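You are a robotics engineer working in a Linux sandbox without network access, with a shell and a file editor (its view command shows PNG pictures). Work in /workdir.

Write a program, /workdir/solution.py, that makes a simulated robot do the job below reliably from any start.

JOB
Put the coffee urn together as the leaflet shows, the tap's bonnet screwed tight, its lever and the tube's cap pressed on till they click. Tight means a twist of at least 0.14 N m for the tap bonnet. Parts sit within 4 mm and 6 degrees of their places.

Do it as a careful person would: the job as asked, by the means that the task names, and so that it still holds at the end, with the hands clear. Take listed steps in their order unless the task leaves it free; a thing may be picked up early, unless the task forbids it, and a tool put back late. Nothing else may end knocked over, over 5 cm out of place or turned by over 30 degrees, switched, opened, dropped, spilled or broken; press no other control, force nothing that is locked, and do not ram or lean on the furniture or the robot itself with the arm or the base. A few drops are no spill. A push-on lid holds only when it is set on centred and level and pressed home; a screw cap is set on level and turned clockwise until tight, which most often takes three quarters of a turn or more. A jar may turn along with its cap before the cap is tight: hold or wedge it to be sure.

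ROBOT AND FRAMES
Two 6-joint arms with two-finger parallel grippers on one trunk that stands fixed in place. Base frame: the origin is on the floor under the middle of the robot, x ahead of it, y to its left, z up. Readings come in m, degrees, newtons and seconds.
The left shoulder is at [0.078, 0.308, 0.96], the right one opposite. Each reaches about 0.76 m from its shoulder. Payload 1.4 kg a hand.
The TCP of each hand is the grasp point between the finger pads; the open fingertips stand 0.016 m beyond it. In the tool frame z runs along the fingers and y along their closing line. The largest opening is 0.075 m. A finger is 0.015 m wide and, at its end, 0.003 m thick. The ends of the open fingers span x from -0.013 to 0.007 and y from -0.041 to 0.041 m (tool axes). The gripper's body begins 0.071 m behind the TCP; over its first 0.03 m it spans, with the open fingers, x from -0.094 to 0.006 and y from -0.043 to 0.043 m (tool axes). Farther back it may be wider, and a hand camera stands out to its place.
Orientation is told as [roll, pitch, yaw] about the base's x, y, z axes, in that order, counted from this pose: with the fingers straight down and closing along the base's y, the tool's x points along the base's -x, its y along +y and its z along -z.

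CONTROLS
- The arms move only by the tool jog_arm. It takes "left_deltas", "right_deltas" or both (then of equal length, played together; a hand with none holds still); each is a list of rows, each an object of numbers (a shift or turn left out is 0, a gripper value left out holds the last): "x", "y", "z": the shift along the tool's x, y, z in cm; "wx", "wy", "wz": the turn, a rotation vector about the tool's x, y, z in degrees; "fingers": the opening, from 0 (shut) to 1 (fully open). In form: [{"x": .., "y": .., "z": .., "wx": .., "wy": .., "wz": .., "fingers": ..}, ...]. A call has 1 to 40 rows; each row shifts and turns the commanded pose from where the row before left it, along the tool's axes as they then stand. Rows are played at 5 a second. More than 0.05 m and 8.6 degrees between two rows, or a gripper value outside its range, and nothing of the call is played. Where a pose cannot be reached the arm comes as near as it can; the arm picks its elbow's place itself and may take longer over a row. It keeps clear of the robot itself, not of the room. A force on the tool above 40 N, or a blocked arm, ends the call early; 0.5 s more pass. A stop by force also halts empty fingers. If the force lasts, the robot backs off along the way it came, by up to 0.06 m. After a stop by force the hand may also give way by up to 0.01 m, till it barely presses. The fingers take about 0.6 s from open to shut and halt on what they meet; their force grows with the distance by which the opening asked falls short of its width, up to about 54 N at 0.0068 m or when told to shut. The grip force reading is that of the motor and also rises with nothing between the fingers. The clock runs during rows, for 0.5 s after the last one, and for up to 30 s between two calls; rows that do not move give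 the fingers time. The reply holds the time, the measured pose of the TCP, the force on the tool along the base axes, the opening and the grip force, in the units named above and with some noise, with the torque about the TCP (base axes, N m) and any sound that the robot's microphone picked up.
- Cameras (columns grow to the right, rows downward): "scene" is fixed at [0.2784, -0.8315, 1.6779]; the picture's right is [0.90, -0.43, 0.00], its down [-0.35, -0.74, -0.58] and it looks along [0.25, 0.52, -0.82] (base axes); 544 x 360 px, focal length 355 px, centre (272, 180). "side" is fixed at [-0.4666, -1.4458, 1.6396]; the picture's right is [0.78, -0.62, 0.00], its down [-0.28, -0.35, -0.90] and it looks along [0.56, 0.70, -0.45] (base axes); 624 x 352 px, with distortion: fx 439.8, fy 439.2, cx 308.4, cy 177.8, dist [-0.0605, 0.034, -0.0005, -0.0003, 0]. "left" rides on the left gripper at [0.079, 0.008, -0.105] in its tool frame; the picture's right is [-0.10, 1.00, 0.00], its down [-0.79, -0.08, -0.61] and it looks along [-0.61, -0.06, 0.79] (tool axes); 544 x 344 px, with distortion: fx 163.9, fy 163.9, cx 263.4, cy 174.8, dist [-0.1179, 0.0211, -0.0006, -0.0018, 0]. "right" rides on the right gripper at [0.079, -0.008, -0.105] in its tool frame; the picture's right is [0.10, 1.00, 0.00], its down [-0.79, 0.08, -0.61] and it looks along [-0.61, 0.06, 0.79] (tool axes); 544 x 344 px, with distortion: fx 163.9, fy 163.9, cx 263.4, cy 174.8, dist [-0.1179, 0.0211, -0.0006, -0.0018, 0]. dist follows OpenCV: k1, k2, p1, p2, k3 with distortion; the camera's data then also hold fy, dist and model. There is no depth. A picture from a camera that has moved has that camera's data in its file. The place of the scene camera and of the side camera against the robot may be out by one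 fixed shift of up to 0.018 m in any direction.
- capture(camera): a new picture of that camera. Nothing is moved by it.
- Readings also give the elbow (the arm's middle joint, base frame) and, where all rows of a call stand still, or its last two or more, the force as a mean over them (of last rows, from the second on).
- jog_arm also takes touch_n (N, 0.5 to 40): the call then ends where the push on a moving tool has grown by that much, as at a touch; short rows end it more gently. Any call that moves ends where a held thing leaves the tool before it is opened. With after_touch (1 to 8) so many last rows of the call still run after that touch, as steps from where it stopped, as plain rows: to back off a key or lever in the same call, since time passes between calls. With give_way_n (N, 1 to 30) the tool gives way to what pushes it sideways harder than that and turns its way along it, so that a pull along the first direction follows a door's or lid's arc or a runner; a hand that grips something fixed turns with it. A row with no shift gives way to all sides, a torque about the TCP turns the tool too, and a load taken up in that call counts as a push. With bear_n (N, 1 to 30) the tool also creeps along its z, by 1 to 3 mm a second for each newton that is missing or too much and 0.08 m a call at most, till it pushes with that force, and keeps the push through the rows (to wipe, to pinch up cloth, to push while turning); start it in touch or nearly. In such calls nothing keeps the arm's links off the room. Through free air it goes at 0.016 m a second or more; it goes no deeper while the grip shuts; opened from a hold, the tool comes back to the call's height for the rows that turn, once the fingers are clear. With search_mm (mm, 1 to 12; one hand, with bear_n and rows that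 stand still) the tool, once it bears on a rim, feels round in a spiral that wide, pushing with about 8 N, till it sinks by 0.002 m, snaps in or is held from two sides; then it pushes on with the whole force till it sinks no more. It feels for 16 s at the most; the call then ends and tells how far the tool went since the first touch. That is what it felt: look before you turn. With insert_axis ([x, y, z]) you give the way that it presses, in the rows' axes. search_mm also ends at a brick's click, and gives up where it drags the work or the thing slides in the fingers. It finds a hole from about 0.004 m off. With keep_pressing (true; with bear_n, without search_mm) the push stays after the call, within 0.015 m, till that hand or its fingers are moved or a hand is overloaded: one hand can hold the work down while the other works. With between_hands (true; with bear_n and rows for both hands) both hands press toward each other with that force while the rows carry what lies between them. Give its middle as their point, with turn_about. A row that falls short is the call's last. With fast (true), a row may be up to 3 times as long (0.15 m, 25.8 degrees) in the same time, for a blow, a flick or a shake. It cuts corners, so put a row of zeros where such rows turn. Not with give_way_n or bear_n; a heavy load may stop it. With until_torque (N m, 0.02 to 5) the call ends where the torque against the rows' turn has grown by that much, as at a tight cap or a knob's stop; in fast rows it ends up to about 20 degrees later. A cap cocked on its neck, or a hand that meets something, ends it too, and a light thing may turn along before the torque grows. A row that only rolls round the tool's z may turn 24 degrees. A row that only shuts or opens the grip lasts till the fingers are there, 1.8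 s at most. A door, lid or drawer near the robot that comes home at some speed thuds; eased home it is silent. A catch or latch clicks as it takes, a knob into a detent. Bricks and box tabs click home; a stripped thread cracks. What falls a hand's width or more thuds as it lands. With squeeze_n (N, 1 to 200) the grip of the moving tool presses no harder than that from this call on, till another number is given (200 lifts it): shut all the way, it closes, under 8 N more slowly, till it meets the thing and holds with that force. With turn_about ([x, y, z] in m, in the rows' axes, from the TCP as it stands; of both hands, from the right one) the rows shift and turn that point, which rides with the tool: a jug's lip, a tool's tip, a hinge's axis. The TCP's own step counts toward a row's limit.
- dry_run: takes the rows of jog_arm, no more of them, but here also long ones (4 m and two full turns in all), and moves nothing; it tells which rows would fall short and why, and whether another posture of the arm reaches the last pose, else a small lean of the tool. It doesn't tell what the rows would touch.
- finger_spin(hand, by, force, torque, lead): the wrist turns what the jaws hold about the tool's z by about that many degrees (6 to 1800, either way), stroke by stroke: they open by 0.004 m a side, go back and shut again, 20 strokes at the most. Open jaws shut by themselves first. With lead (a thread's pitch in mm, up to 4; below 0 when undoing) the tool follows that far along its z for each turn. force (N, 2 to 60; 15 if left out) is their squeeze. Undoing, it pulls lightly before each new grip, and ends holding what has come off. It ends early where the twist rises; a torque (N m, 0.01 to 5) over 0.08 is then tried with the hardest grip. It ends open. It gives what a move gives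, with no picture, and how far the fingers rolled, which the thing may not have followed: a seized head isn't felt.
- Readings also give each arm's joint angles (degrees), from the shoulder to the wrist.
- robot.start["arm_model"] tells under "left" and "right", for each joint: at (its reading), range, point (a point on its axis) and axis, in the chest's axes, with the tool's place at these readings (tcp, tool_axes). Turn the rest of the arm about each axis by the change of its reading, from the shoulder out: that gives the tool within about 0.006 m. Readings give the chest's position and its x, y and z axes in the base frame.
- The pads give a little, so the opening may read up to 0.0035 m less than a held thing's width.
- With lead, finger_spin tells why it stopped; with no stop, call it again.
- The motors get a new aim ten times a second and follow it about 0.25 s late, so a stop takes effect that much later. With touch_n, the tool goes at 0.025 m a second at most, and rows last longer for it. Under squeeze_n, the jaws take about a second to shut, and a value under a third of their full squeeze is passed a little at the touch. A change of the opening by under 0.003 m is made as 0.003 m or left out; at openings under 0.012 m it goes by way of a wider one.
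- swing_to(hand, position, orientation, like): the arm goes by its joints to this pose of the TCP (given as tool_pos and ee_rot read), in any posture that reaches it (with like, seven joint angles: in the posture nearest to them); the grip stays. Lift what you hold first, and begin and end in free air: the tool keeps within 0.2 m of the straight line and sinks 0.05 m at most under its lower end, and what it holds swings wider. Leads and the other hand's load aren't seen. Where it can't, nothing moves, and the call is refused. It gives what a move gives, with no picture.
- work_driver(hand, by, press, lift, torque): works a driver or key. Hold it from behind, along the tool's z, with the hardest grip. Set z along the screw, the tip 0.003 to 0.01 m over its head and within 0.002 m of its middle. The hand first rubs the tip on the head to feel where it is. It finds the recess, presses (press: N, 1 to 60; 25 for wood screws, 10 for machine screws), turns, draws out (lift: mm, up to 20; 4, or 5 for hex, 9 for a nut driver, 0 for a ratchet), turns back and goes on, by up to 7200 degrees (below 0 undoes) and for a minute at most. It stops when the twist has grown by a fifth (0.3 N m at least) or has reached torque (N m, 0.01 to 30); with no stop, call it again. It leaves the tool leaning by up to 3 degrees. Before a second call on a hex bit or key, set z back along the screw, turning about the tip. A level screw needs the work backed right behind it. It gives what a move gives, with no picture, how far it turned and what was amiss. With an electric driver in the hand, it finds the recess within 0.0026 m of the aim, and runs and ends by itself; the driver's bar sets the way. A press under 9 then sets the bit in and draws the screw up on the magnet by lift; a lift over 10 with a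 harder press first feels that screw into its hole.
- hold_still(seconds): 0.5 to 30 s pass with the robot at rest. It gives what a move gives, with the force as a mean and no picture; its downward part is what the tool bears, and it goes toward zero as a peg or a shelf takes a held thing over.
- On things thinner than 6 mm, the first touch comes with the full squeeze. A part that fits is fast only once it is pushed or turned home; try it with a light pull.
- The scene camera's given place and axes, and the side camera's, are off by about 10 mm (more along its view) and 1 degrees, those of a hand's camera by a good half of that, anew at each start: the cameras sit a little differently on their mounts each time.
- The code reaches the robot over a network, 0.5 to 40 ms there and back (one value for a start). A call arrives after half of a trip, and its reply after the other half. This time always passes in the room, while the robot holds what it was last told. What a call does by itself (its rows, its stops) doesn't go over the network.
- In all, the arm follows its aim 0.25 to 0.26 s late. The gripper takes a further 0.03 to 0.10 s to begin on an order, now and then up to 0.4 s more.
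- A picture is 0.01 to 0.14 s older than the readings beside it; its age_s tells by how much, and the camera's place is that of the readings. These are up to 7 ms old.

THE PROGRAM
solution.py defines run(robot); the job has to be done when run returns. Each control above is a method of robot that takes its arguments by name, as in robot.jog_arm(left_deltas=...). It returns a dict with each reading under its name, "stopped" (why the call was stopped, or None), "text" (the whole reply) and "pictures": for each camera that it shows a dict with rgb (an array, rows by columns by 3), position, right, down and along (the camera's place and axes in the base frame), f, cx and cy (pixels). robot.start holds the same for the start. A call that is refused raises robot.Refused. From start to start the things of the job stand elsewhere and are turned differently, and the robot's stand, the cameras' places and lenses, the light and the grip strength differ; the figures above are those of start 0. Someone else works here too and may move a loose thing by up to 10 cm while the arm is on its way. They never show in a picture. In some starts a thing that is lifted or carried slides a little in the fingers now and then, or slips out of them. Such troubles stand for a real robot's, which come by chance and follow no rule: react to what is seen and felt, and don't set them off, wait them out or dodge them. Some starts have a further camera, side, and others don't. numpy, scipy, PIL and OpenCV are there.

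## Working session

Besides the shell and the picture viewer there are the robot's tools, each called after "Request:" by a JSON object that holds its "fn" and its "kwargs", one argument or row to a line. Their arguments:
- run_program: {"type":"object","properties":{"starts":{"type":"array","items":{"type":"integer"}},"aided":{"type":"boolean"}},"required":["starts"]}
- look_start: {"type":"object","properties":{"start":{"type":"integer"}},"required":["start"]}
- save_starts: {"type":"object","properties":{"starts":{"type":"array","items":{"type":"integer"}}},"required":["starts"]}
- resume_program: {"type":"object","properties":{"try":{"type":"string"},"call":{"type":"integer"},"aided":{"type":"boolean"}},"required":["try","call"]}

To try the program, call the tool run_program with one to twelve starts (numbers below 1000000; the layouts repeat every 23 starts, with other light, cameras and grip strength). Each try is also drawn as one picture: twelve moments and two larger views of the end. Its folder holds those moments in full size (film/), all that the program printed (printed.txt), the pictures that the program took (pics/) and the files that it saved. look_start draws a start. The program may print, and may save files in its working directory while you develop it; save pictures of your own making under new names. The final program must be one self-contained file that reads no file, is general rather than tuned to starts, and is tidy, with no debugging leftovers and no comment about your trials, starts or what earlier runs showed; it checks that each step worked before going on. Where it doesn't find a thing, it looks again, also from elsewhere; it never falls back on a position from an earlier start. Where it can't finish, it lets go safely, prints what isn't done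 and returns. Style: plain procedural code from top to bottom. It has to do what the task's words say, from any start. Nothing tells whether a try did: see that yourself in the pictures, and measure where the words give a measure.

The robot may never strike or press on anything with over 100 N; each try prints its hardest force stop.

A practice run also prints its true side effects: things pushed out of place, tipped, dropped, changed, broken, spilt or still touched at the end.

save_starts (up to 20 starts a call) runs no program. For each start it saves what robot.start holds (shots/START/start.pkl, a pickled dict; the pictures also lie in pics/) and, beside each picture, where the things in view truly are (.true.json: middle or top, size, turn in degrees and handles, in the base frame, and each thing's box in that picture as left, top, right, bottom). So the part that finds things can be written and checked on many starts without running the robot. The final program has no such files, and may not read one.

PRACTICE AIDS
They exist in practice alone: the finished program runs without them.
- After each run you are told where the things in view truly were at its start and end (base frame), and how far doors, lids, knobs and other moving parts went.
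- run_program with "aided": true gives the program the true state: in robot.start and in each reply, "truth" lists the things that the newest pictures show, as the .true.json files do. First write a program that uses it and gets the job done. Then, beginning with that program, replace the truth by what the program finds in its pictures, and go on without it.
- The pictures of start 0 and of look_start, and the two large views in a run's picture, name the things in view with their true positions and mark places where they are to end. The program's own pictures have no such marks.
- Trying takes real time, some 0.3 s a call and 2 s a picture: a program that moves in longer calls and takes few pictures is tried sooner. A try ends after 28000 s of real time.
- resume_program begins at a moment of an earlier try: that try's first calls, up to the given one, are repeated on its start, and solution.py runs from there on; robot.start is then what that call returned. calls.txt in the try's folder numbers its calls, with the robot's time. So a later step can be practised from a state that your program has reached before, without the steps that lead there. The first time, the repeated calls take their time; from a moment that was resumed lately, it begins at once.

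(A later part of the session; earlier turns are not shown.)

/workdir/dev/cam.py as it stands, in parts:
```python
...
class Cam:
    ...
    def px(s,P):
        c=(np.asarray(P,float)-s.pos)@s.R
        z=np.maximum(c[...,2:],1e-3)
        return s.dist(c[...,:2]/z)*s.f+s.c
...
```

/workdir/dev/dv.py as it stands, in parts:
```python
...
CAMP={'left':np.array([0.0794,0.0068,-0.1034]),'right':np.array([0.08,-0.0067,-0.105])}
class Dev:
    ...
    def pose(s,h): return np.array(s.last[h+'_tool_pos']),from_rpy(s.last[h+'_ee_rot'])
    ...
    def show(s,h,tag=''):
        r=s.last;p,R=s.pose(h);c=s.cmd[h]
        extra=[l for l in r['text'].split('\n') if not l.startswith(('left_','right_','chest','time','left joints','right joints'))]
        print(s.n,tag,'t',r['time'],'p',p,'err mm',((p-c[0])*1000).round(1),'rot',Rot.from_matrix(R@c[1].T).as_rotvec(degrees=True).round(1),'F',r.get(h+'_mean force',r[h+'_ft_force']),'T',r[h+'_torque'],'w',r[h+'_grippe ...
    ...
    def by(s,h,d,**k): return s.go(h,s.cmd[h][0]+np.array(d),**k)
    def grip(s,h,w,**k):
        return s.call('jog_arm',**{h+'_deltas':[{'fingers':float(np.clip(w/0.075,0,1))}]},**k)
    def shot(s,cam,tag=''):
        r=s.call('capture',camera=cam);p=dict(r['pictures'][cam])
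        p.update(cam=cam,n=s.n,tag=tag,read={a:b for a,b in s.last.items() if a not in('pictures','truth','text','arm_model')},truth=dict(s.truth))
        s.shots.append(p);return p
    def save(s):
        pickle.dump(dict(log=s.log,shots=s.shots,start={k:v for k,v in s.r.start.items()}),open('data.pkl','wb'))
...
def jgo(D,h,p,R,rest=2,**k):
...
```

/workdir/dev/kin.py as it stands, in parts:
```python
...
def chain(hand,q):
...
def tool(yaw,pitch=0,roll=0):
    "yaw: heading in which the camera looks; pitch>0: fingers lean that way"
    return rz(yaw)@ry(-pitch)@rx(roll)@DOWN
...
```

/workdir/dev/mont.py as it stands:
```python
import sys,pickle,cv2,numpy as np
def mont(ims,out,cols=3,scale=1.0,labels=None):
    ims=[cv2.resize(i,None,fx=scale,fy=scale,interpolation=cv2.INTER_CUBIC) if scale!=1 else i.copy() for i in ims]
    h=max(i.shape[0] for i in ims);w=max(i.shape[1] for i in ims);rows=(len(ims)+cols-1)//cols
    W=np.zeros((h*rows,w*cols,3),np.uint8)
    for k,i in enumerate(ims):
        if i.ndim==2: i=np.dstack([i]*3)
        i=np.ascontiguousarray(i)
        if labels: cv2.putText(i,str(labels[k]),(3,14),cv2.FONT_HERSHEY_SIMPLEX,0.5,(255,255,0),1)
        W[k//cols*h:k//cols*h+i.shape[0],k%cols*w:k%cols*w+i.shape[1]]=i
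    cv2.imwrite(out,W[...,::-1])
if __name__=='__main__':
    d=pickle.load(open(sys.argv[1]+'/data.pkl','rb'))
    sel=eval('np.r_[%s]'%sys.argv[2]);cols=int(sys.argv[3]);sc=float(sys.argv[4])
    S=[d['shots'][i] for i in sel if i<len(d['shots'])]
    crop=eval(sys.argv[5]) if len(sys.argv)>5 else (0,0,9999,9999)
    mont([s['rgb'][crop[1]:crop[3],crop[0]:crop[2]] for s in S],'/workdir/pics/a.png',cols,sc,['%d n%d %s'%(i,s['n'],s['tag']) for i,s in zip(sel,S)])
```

View /workdir/pics/a.png

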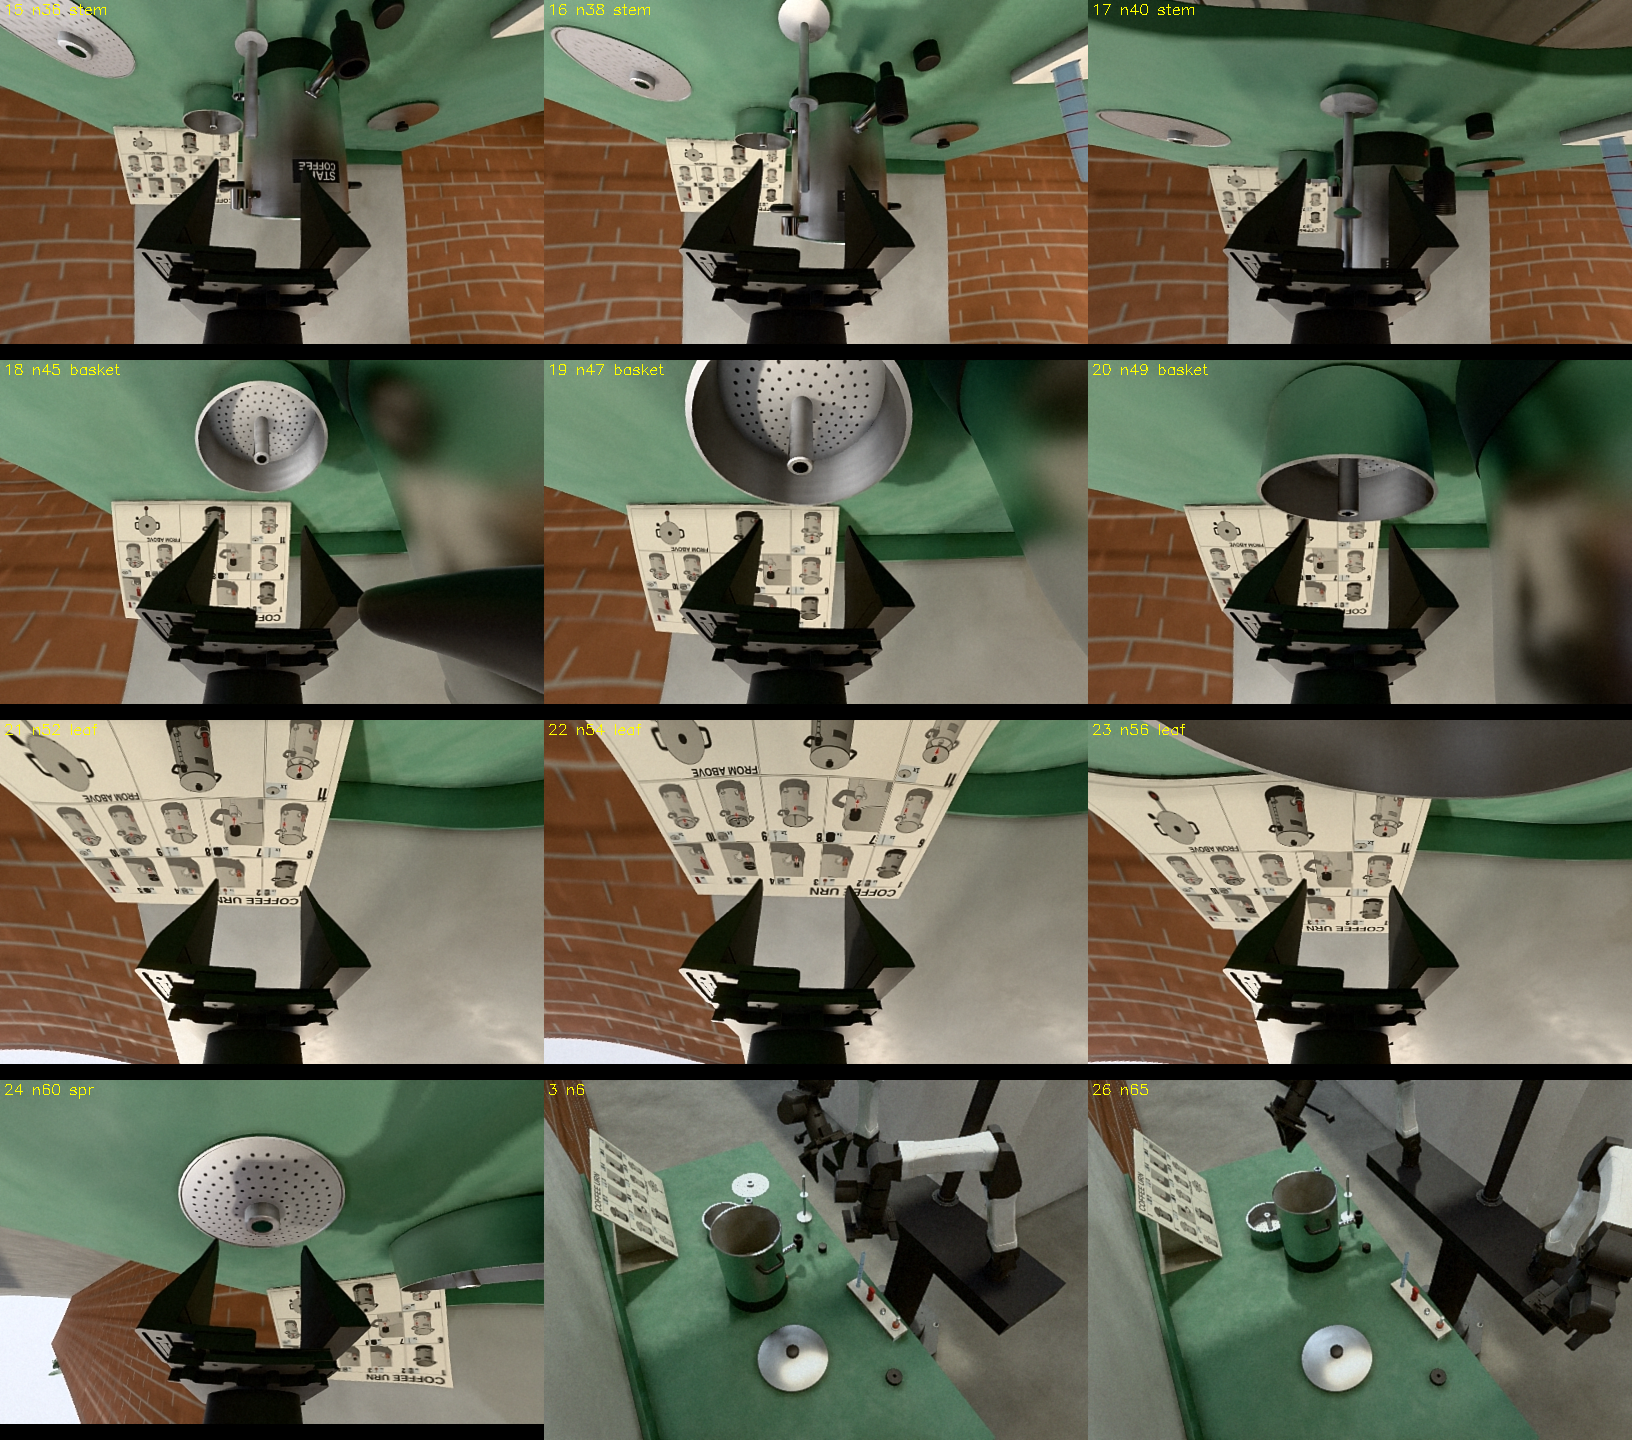

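```bash
cd /workdir; cat > dev/t2.py <<'E'
import pickle,sys;sys.path.insert(0,'dev')
from cam import *;from mont import mont
d=pickle.load(open('runs/006_start21/data.pkl','rb'))
a=d['shots'][22]['rgb'][0:185,40:410][::-1,::-1]
b=d['shots'][21]['rgb'][0:185,0:370][::-1,::-1]
mont([a,b],'pics/a.png',1,3.6)
E
python3 dev/t2.py
cat > solution.py <<'E'
import sys; sys.path.insert(0,'/workdir/dev')
from dv import *
def run(robot):
    D=Dev(robot)
    try: main(D)
    finally: D.save()
def main(D):
    jgo(D,'right',[0.25,-0.14,1.10],tool(90,45))
    jgo(D,'right',[0.25,-0.10,1.12],tool(90,30))
    for yaw in (0,-90,50,-140):
        jgo(D,'left',[0.28,0.08,1.0],tool(yaw));D.shot('right','hand%d'%yaw)
    D.grip('left',0);D.shot('right','shut');D.shot('left','shut')
    jgo(D,'left',[0.28,0.08,1.0],tool(0));D.shot('right','shut')
    D.grip('left',0.03);D.shot('left','30')
    D.grip('right',0);D.shot('right','shut')
    D.grip('right',0.03);D.shot('right','30')
    jgo(D,'left',[0.3,0.45,1.0],tool(0))
    jgo(D,'left',[0.55,0.55,0.9],tool(30,50))
    jgo(D,'left',[0.62,0.62,0.83],tool(30,75))
    for i in range(8):
        D.by('left',[0,0,-0.005],rest=2);D.show('left','camz %.4f'%(D.pose('left')[0]+D.pose('left')[1]@CAMP['left'])[2])
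    D.shot('scene');D.shot('side');D.shot('left')
    D.by('left',[0,0,0.1])
E
```

```text
(no output)
```

View /workdir/pics/a.png

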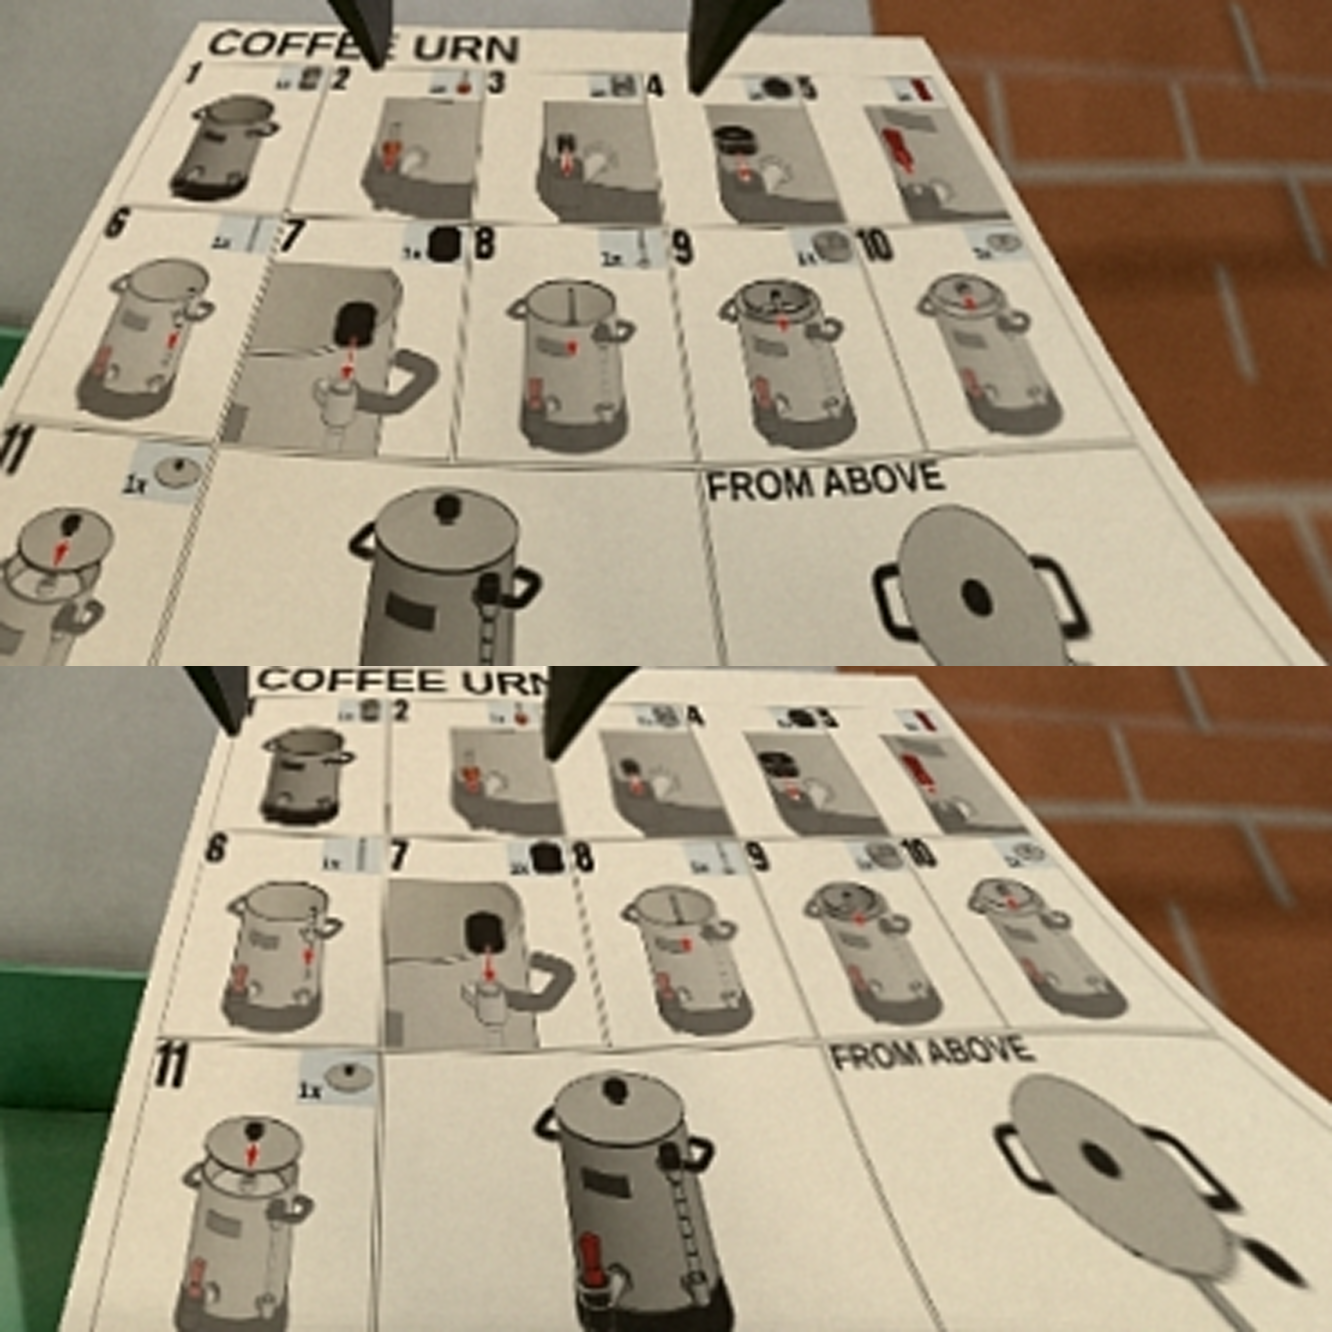

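Request:
{"fn": "run_program", "kwargs": {
  "starts": [10],
  "aided": true
}}

```text
start 10: the program ran to its end; ended at 45 s after 35 calls; force stops 1, the hardest at 42 N; side effects: none; picture: runs/007_start10/film.png
truly, at the start (base frame, m): coffee urn middle [0.662, -0.1, 0.87], turned -94.0 degrees; tap plunger middle [0.461, 0.192, 0.789], turned -90.0 degrees; tap spring middle [0.461, 0.137, 0.77], turned -90.0 degrees; sight tube middle [0.462, 0.022, 0.831], turned -90.0 degrees; pump stem middle [0.394, -0.271, 0.835], turned 127.0 degrees; coffee basket middle [0.571, -0.327, 0.775], turned 2.0 degrees; spreader plate middle [0.496, -0.535, 0.748], turned 176.0 degrees; urn lid middle [0.723, 0.232, 0.764], turned -112.0 degrees; tap bonnet middle [0.492, 0.301, 0.749], turned -42.0 degrees; tap lever middle [0.462, 0.079, 0.788], turned -90.0 degrees; tube cap middle [0.41, -0.129, 0.752], turned -64.0 degrees; tap parts board middle [0.462, 0.107, 0.756], turned -90.0 degrees
truly, at the end (base frame, m): coffee urn middle [0.662, -0.1, 0.87], turned -94.0 degrees; tap plunger middle [0.461, 0.192, 0.789], turned -90.0 degrees; tap spring middle [0.461, 0.137, 0.77], turned -90.0 degrees; sight tube middle [0.462, 0.022, 0.831], turned -90.0 degrees; pump stem middle [0.394, -0.271, 0.835], turned 127.0 degrees; coffee basket middle [0.571, -0.327, 0.775], turned 2.0 degrees; spreader plate middle [0.496, -0.535, 0.748], turned 176.0 degrees; urn lid middle [0.723, 0.232, 0.764], turned -112.0 degrees; tap bonnet middle [0.492, 0.301, 0.749], turned -42.0 degrees; tap lever middle [0.462, 0.079, 0.788], turned -90.0 degrees; tube cap middle [0.41, -0.129, 0.752], turned -64.0 degrees
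UNREACHABLE right [ 0.25 -0.1   1.12] 0.2604615289023968 [ 39.1991  -3.2903  75.504   87.7395  67.2024 -46.7192]
24 camz 0.7761 t 36.5 p [0.62   0.6194 0.8252] err mm [ 0.  -0.6  0.2] rot [-0.5  0.2  0.1] F [-2.75, -1.52, 1.79] T [-0.04, 0.02, -0.01] w 0.0299 0.0 None []
25 camz 0.7714 t 37.6 p [0.6198 0.6194 0.8207] err mm [-0.2 -0.6  0.7] rot [-0.4  0.1  0.1] F [-0.57, -0.74, 0.71] T [0.03, -0.01, 0.02] w 0.0299 0.0 None []
26 camz 0.7666 t 38.8 p [0.6195 0.6193 0.8159] err mm [-0.5 -0.7  0.9] rot [-0.4  0.1  0.1] F [-1.3, -0.66, 0.82] T [-0.04, 0.02, -0.01] w 0.0299 0.1 None []
27 camz 0.7636 t 39.9 p [0.6197 0.6186 0.8129] err mm [-0.3 -1.4  2.9] rot [-0.4  0.1  0. ] F [-5.36, -3.37, 8.5] T [-0.67, 1.25, 0.02] w 0.0299 0.1 None []
28 camz 0.7618 t 41.0 p [0.6197 0.6197 0.8107] err mm [-0.3 -0.3  5.7] rot [-0.5  0.3  0.1] F [-9.9, -6.51, 18.76] T [-1.59, 2.88, 0.16] w 0.0299 0.0 None []
29 camz 0.7602 t 42.1 p [0.6202 0.6201 0.808 ] err mm [0.2 0.1 8. ] rot [-0.5  0.9  0.1] F [-13.12, -8.64, 27.82] T [-2.39, 4.31, 0.25] w 0.0299 0.1 None []
30 camz 0.7628 t 43.0 p [0.6212 0.6204 0.8095] err mm [0. 0. 0.] rot [0. 0. 0.] F [-0.8, -1.2, 4.3] T [-0.33, 0.63, 0.06] w 0.0299 0.1 stopped in row 2 (left hand): the force on the tool passed its limit at 42 N (the readings are from after the stop); the commanded pose is now the measured one ['stops so far: 1, the hardest at 42 N', 'stopped in row 2 (left hand): the force on the tool passed its limit at 42 N (the readings are from after the stop); the commanded pose is now the measured one']
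31 camz 0.7614 t 44.1 p [0.621  0.6204 0.8077] err mm [-0.2  0.   3.2] rot [-0.1  0.2  0. ] F [-7.15, -5.14, 19.07] T [-1.66, 3.01, 0.21] w 0.0299 0.1 None ['stops so far: 1, the hardest at 42 N']
```

```bash
cd /workdir; python3 dev/mont.py runs/007_start10 0:10 3 1;  python3 - <<'E'
import pickle,sys;sys.path.insert(0,'dev')
from cam import *;from mont import mont;from kin import *
# nominal chain drawn over fixed-camera pictures
out=[]
for s,c,h in [(4,'scene','left'),(5,'scene','left'),(7,'scene','right'),(15,'scene','left'),(1,'scene','right'),(13,'scene','left')]:
    d=pickle.load(open(f'shots/{s}/start.pkl','rb'));C=Cam(d['pictures'][c])
    q=np.array(d[h+'_joint angles'])[[0,1,3,4,5,6]];P,R=chain(h,q)
    k=3;im=cv2.resize(np.clip((C.rgb/255.)**0.5*255,0,255).astype(np.uint8),None,fx=k,fy=k,interpolation=cv2.INTER_CUBIC)
    pts=P+[P[-1]+R@[0.08,0,-0.105]]
    uv=(C.px(np.array(pts))+.5)*k
    cv2.polylines(im,[uv.astype(np.int32)],False,(255,255,0),1)
    for p,u in zip(pts,uv): cv2.circle(im,tuple(u.astype(int)),int(0.03*C.f[0]/((p-C.pos)@C.R[:,2])*k),(0,255,255),1)
    m=((uv[3]+uv[5])/2).astype(int);x0=int(np.clip(m[0]-270,0,im.shape[1]-540));y0=int(np.clip(m[1]-270,0,im.shape[0]-540))
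    out.append(im[y0:y0+540,x0:x0+540])
mont(out,'pics/b.png',3)
E
```

```text
(no output)
```

View /workdir/pics/a.png

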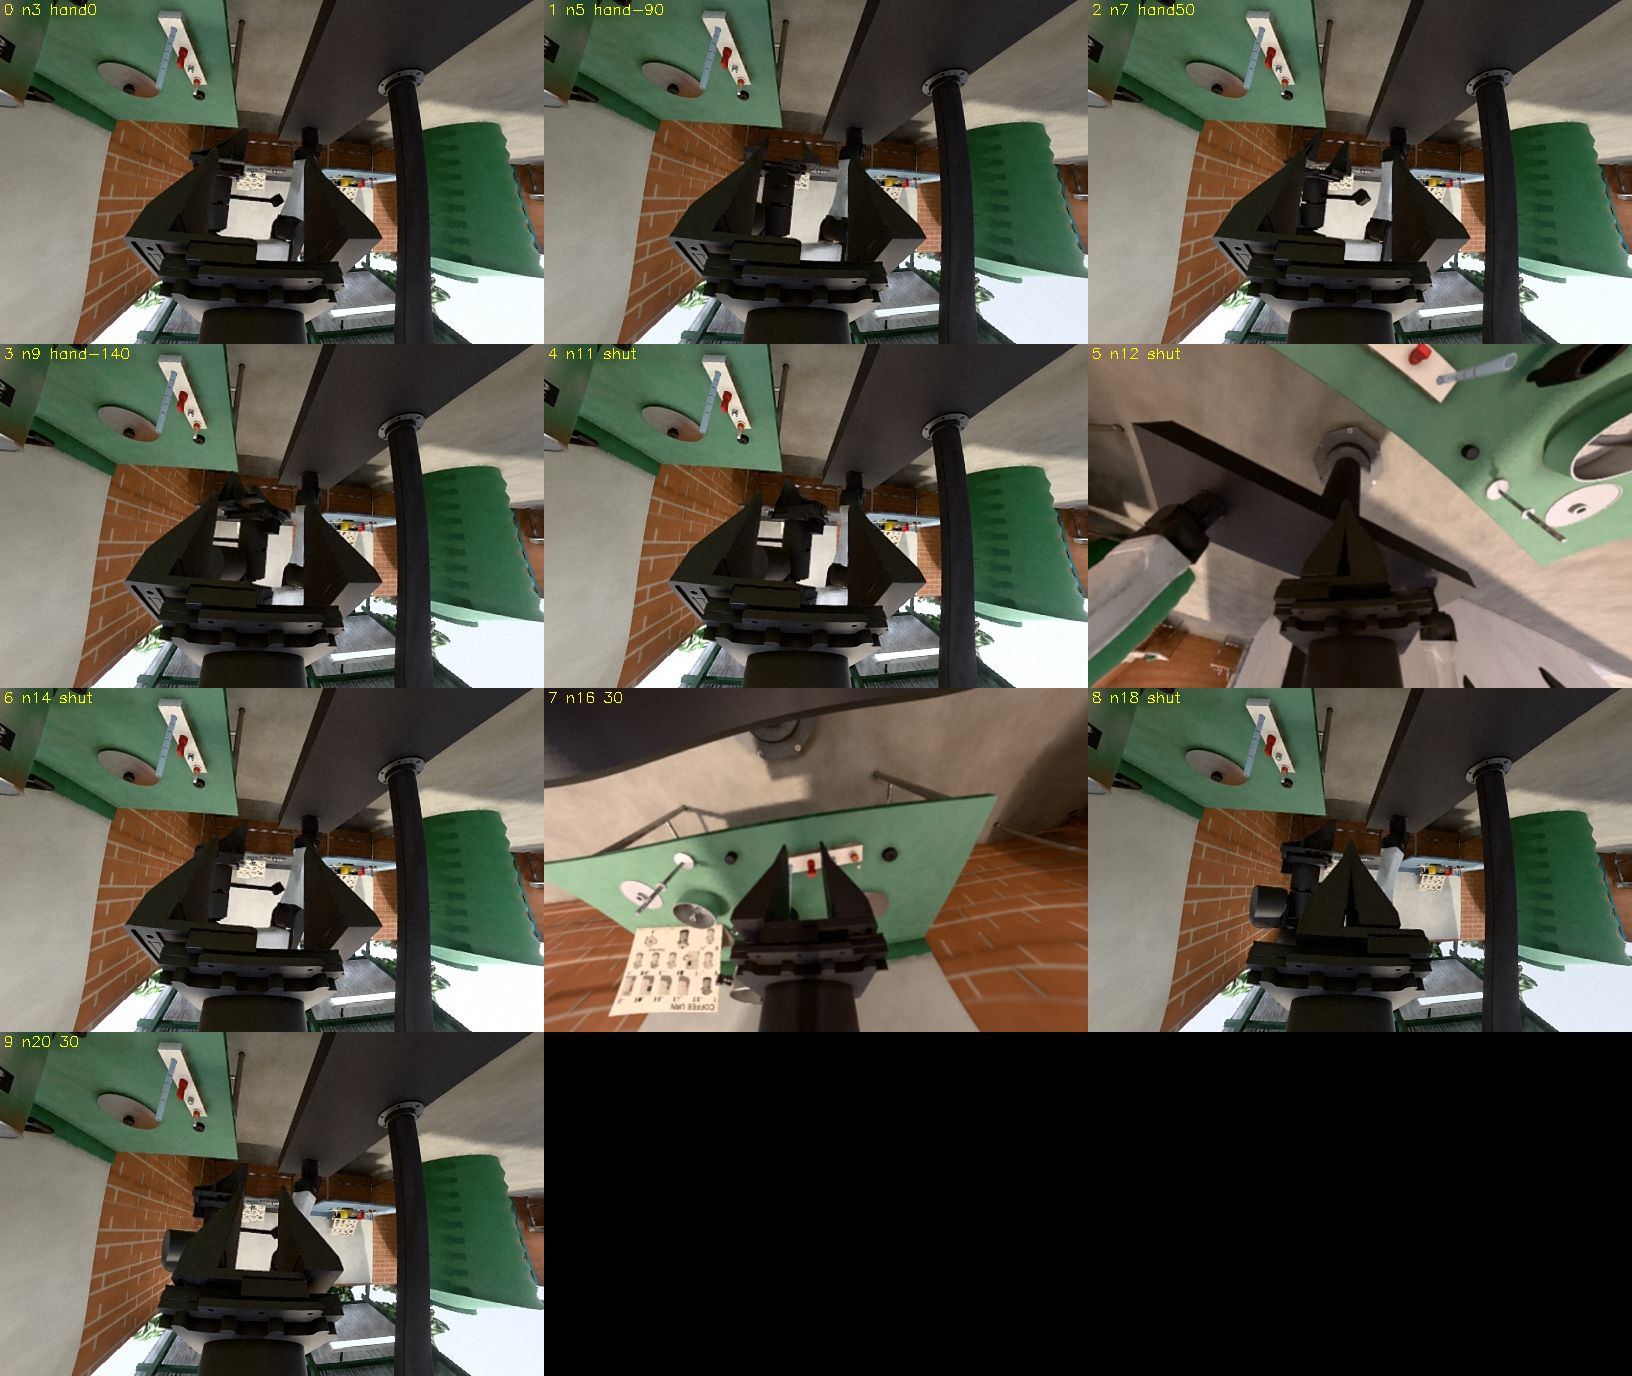

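View /workdir/pics/b.png

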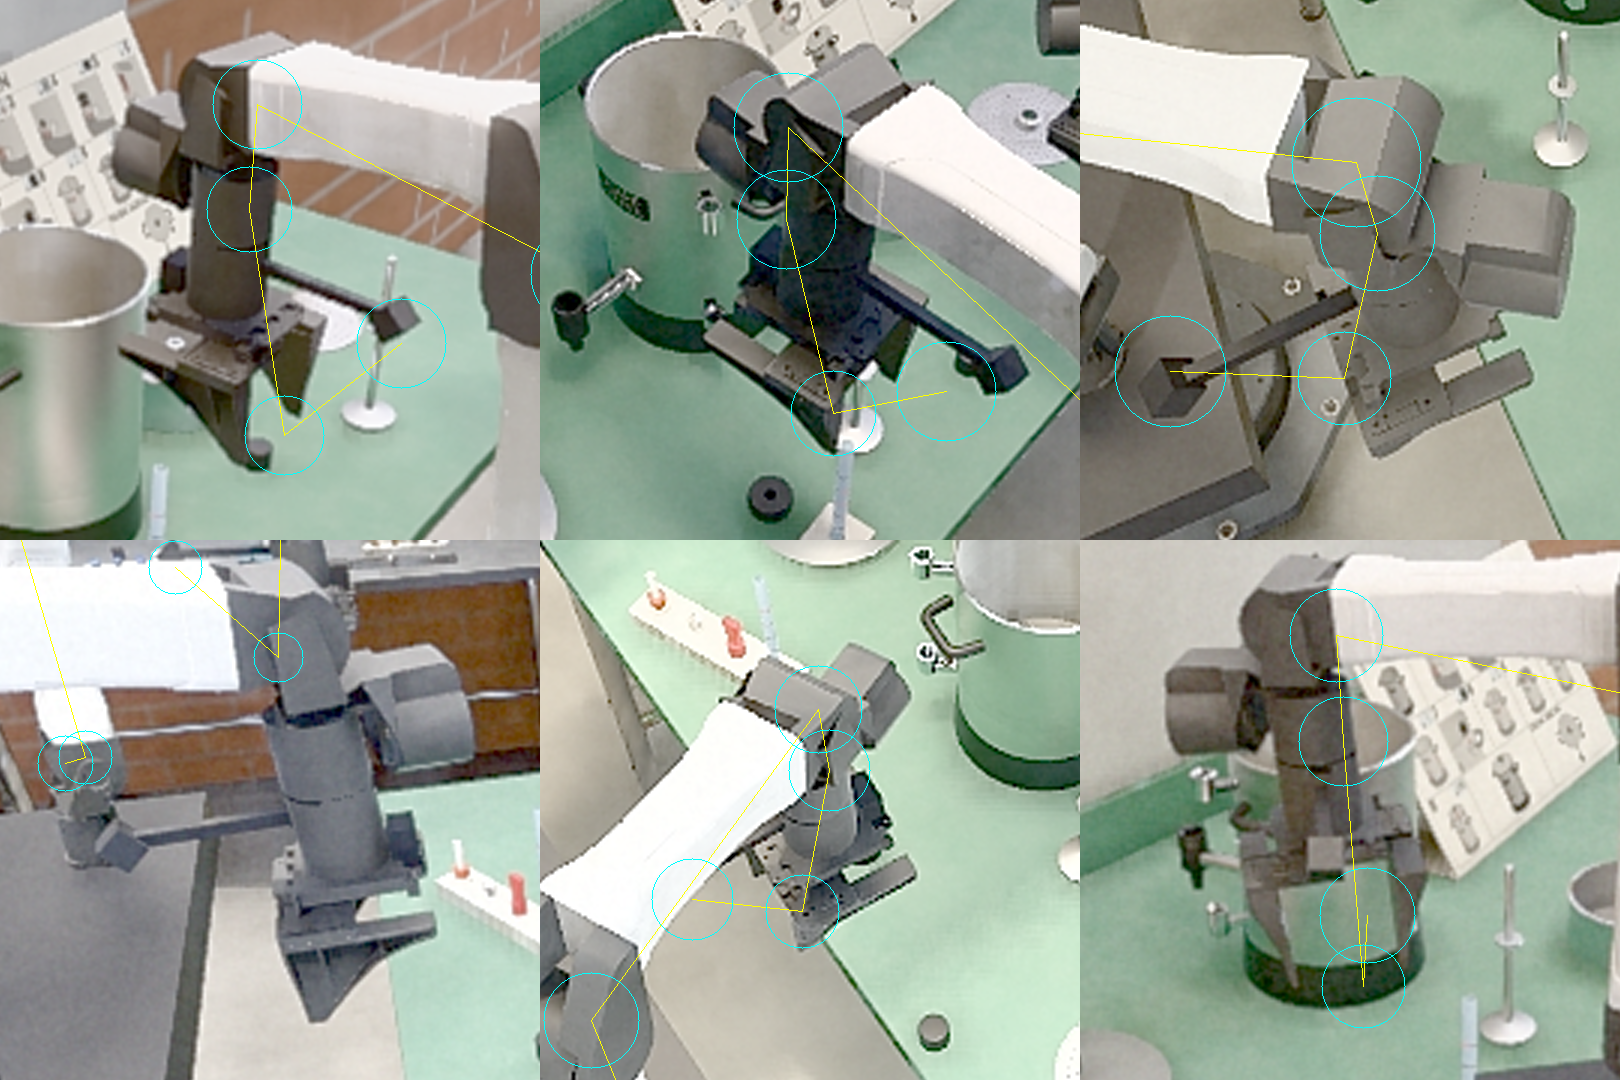

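```bash
cd /workdir; python3 - <<'E'
import pickle,sys;sys.path.insert(0,'dev')
from cam import *;from mont import mont
a=pickle.load(open('runs/005_start21/data.pkl','rb'))['shots'];b=pickle.load(open('runs/006_start21/data.pkl','rb'))['shots'];c=pickle.load(open('runs/007_start10/data.pkl','rb'))['shots']
def cr(s,x,y,w):
    x0=int(np.clip(x-w//2,0,544-w));y0=int(np.clip(y-w//2,0,344-w))
    im=np.clip((s['rgb'][y0:y0+w,x0:x0+w]/255.)**0.65*255,0,255).astype(np.uint8)
    return cv2.resize(im,(400,400),interpolation=cv2.INTER_CUBIC)
mont([cr(b[8],240,95,90),cr(b[17],350,185,90),cr(b[16],345,95,80),cr(b[9],60,190,90),cr(b[9],115,62,60),cr(b[13],265,190,50),cr(a[14],300,40,90),cr(b[16],245,220,60),
 cr(a[6],75,60,150),cr(a[5],335,50,80),cr(a[5],185,62,80),cr(a[5],267,52,40),cr(a[4],218,135,60),cr(a[9],410,125,110),cr(b[17],260,110,80),cr(b[24],262,140,70)],'pics/a.png',4)
E
```

```text
(no output)
```

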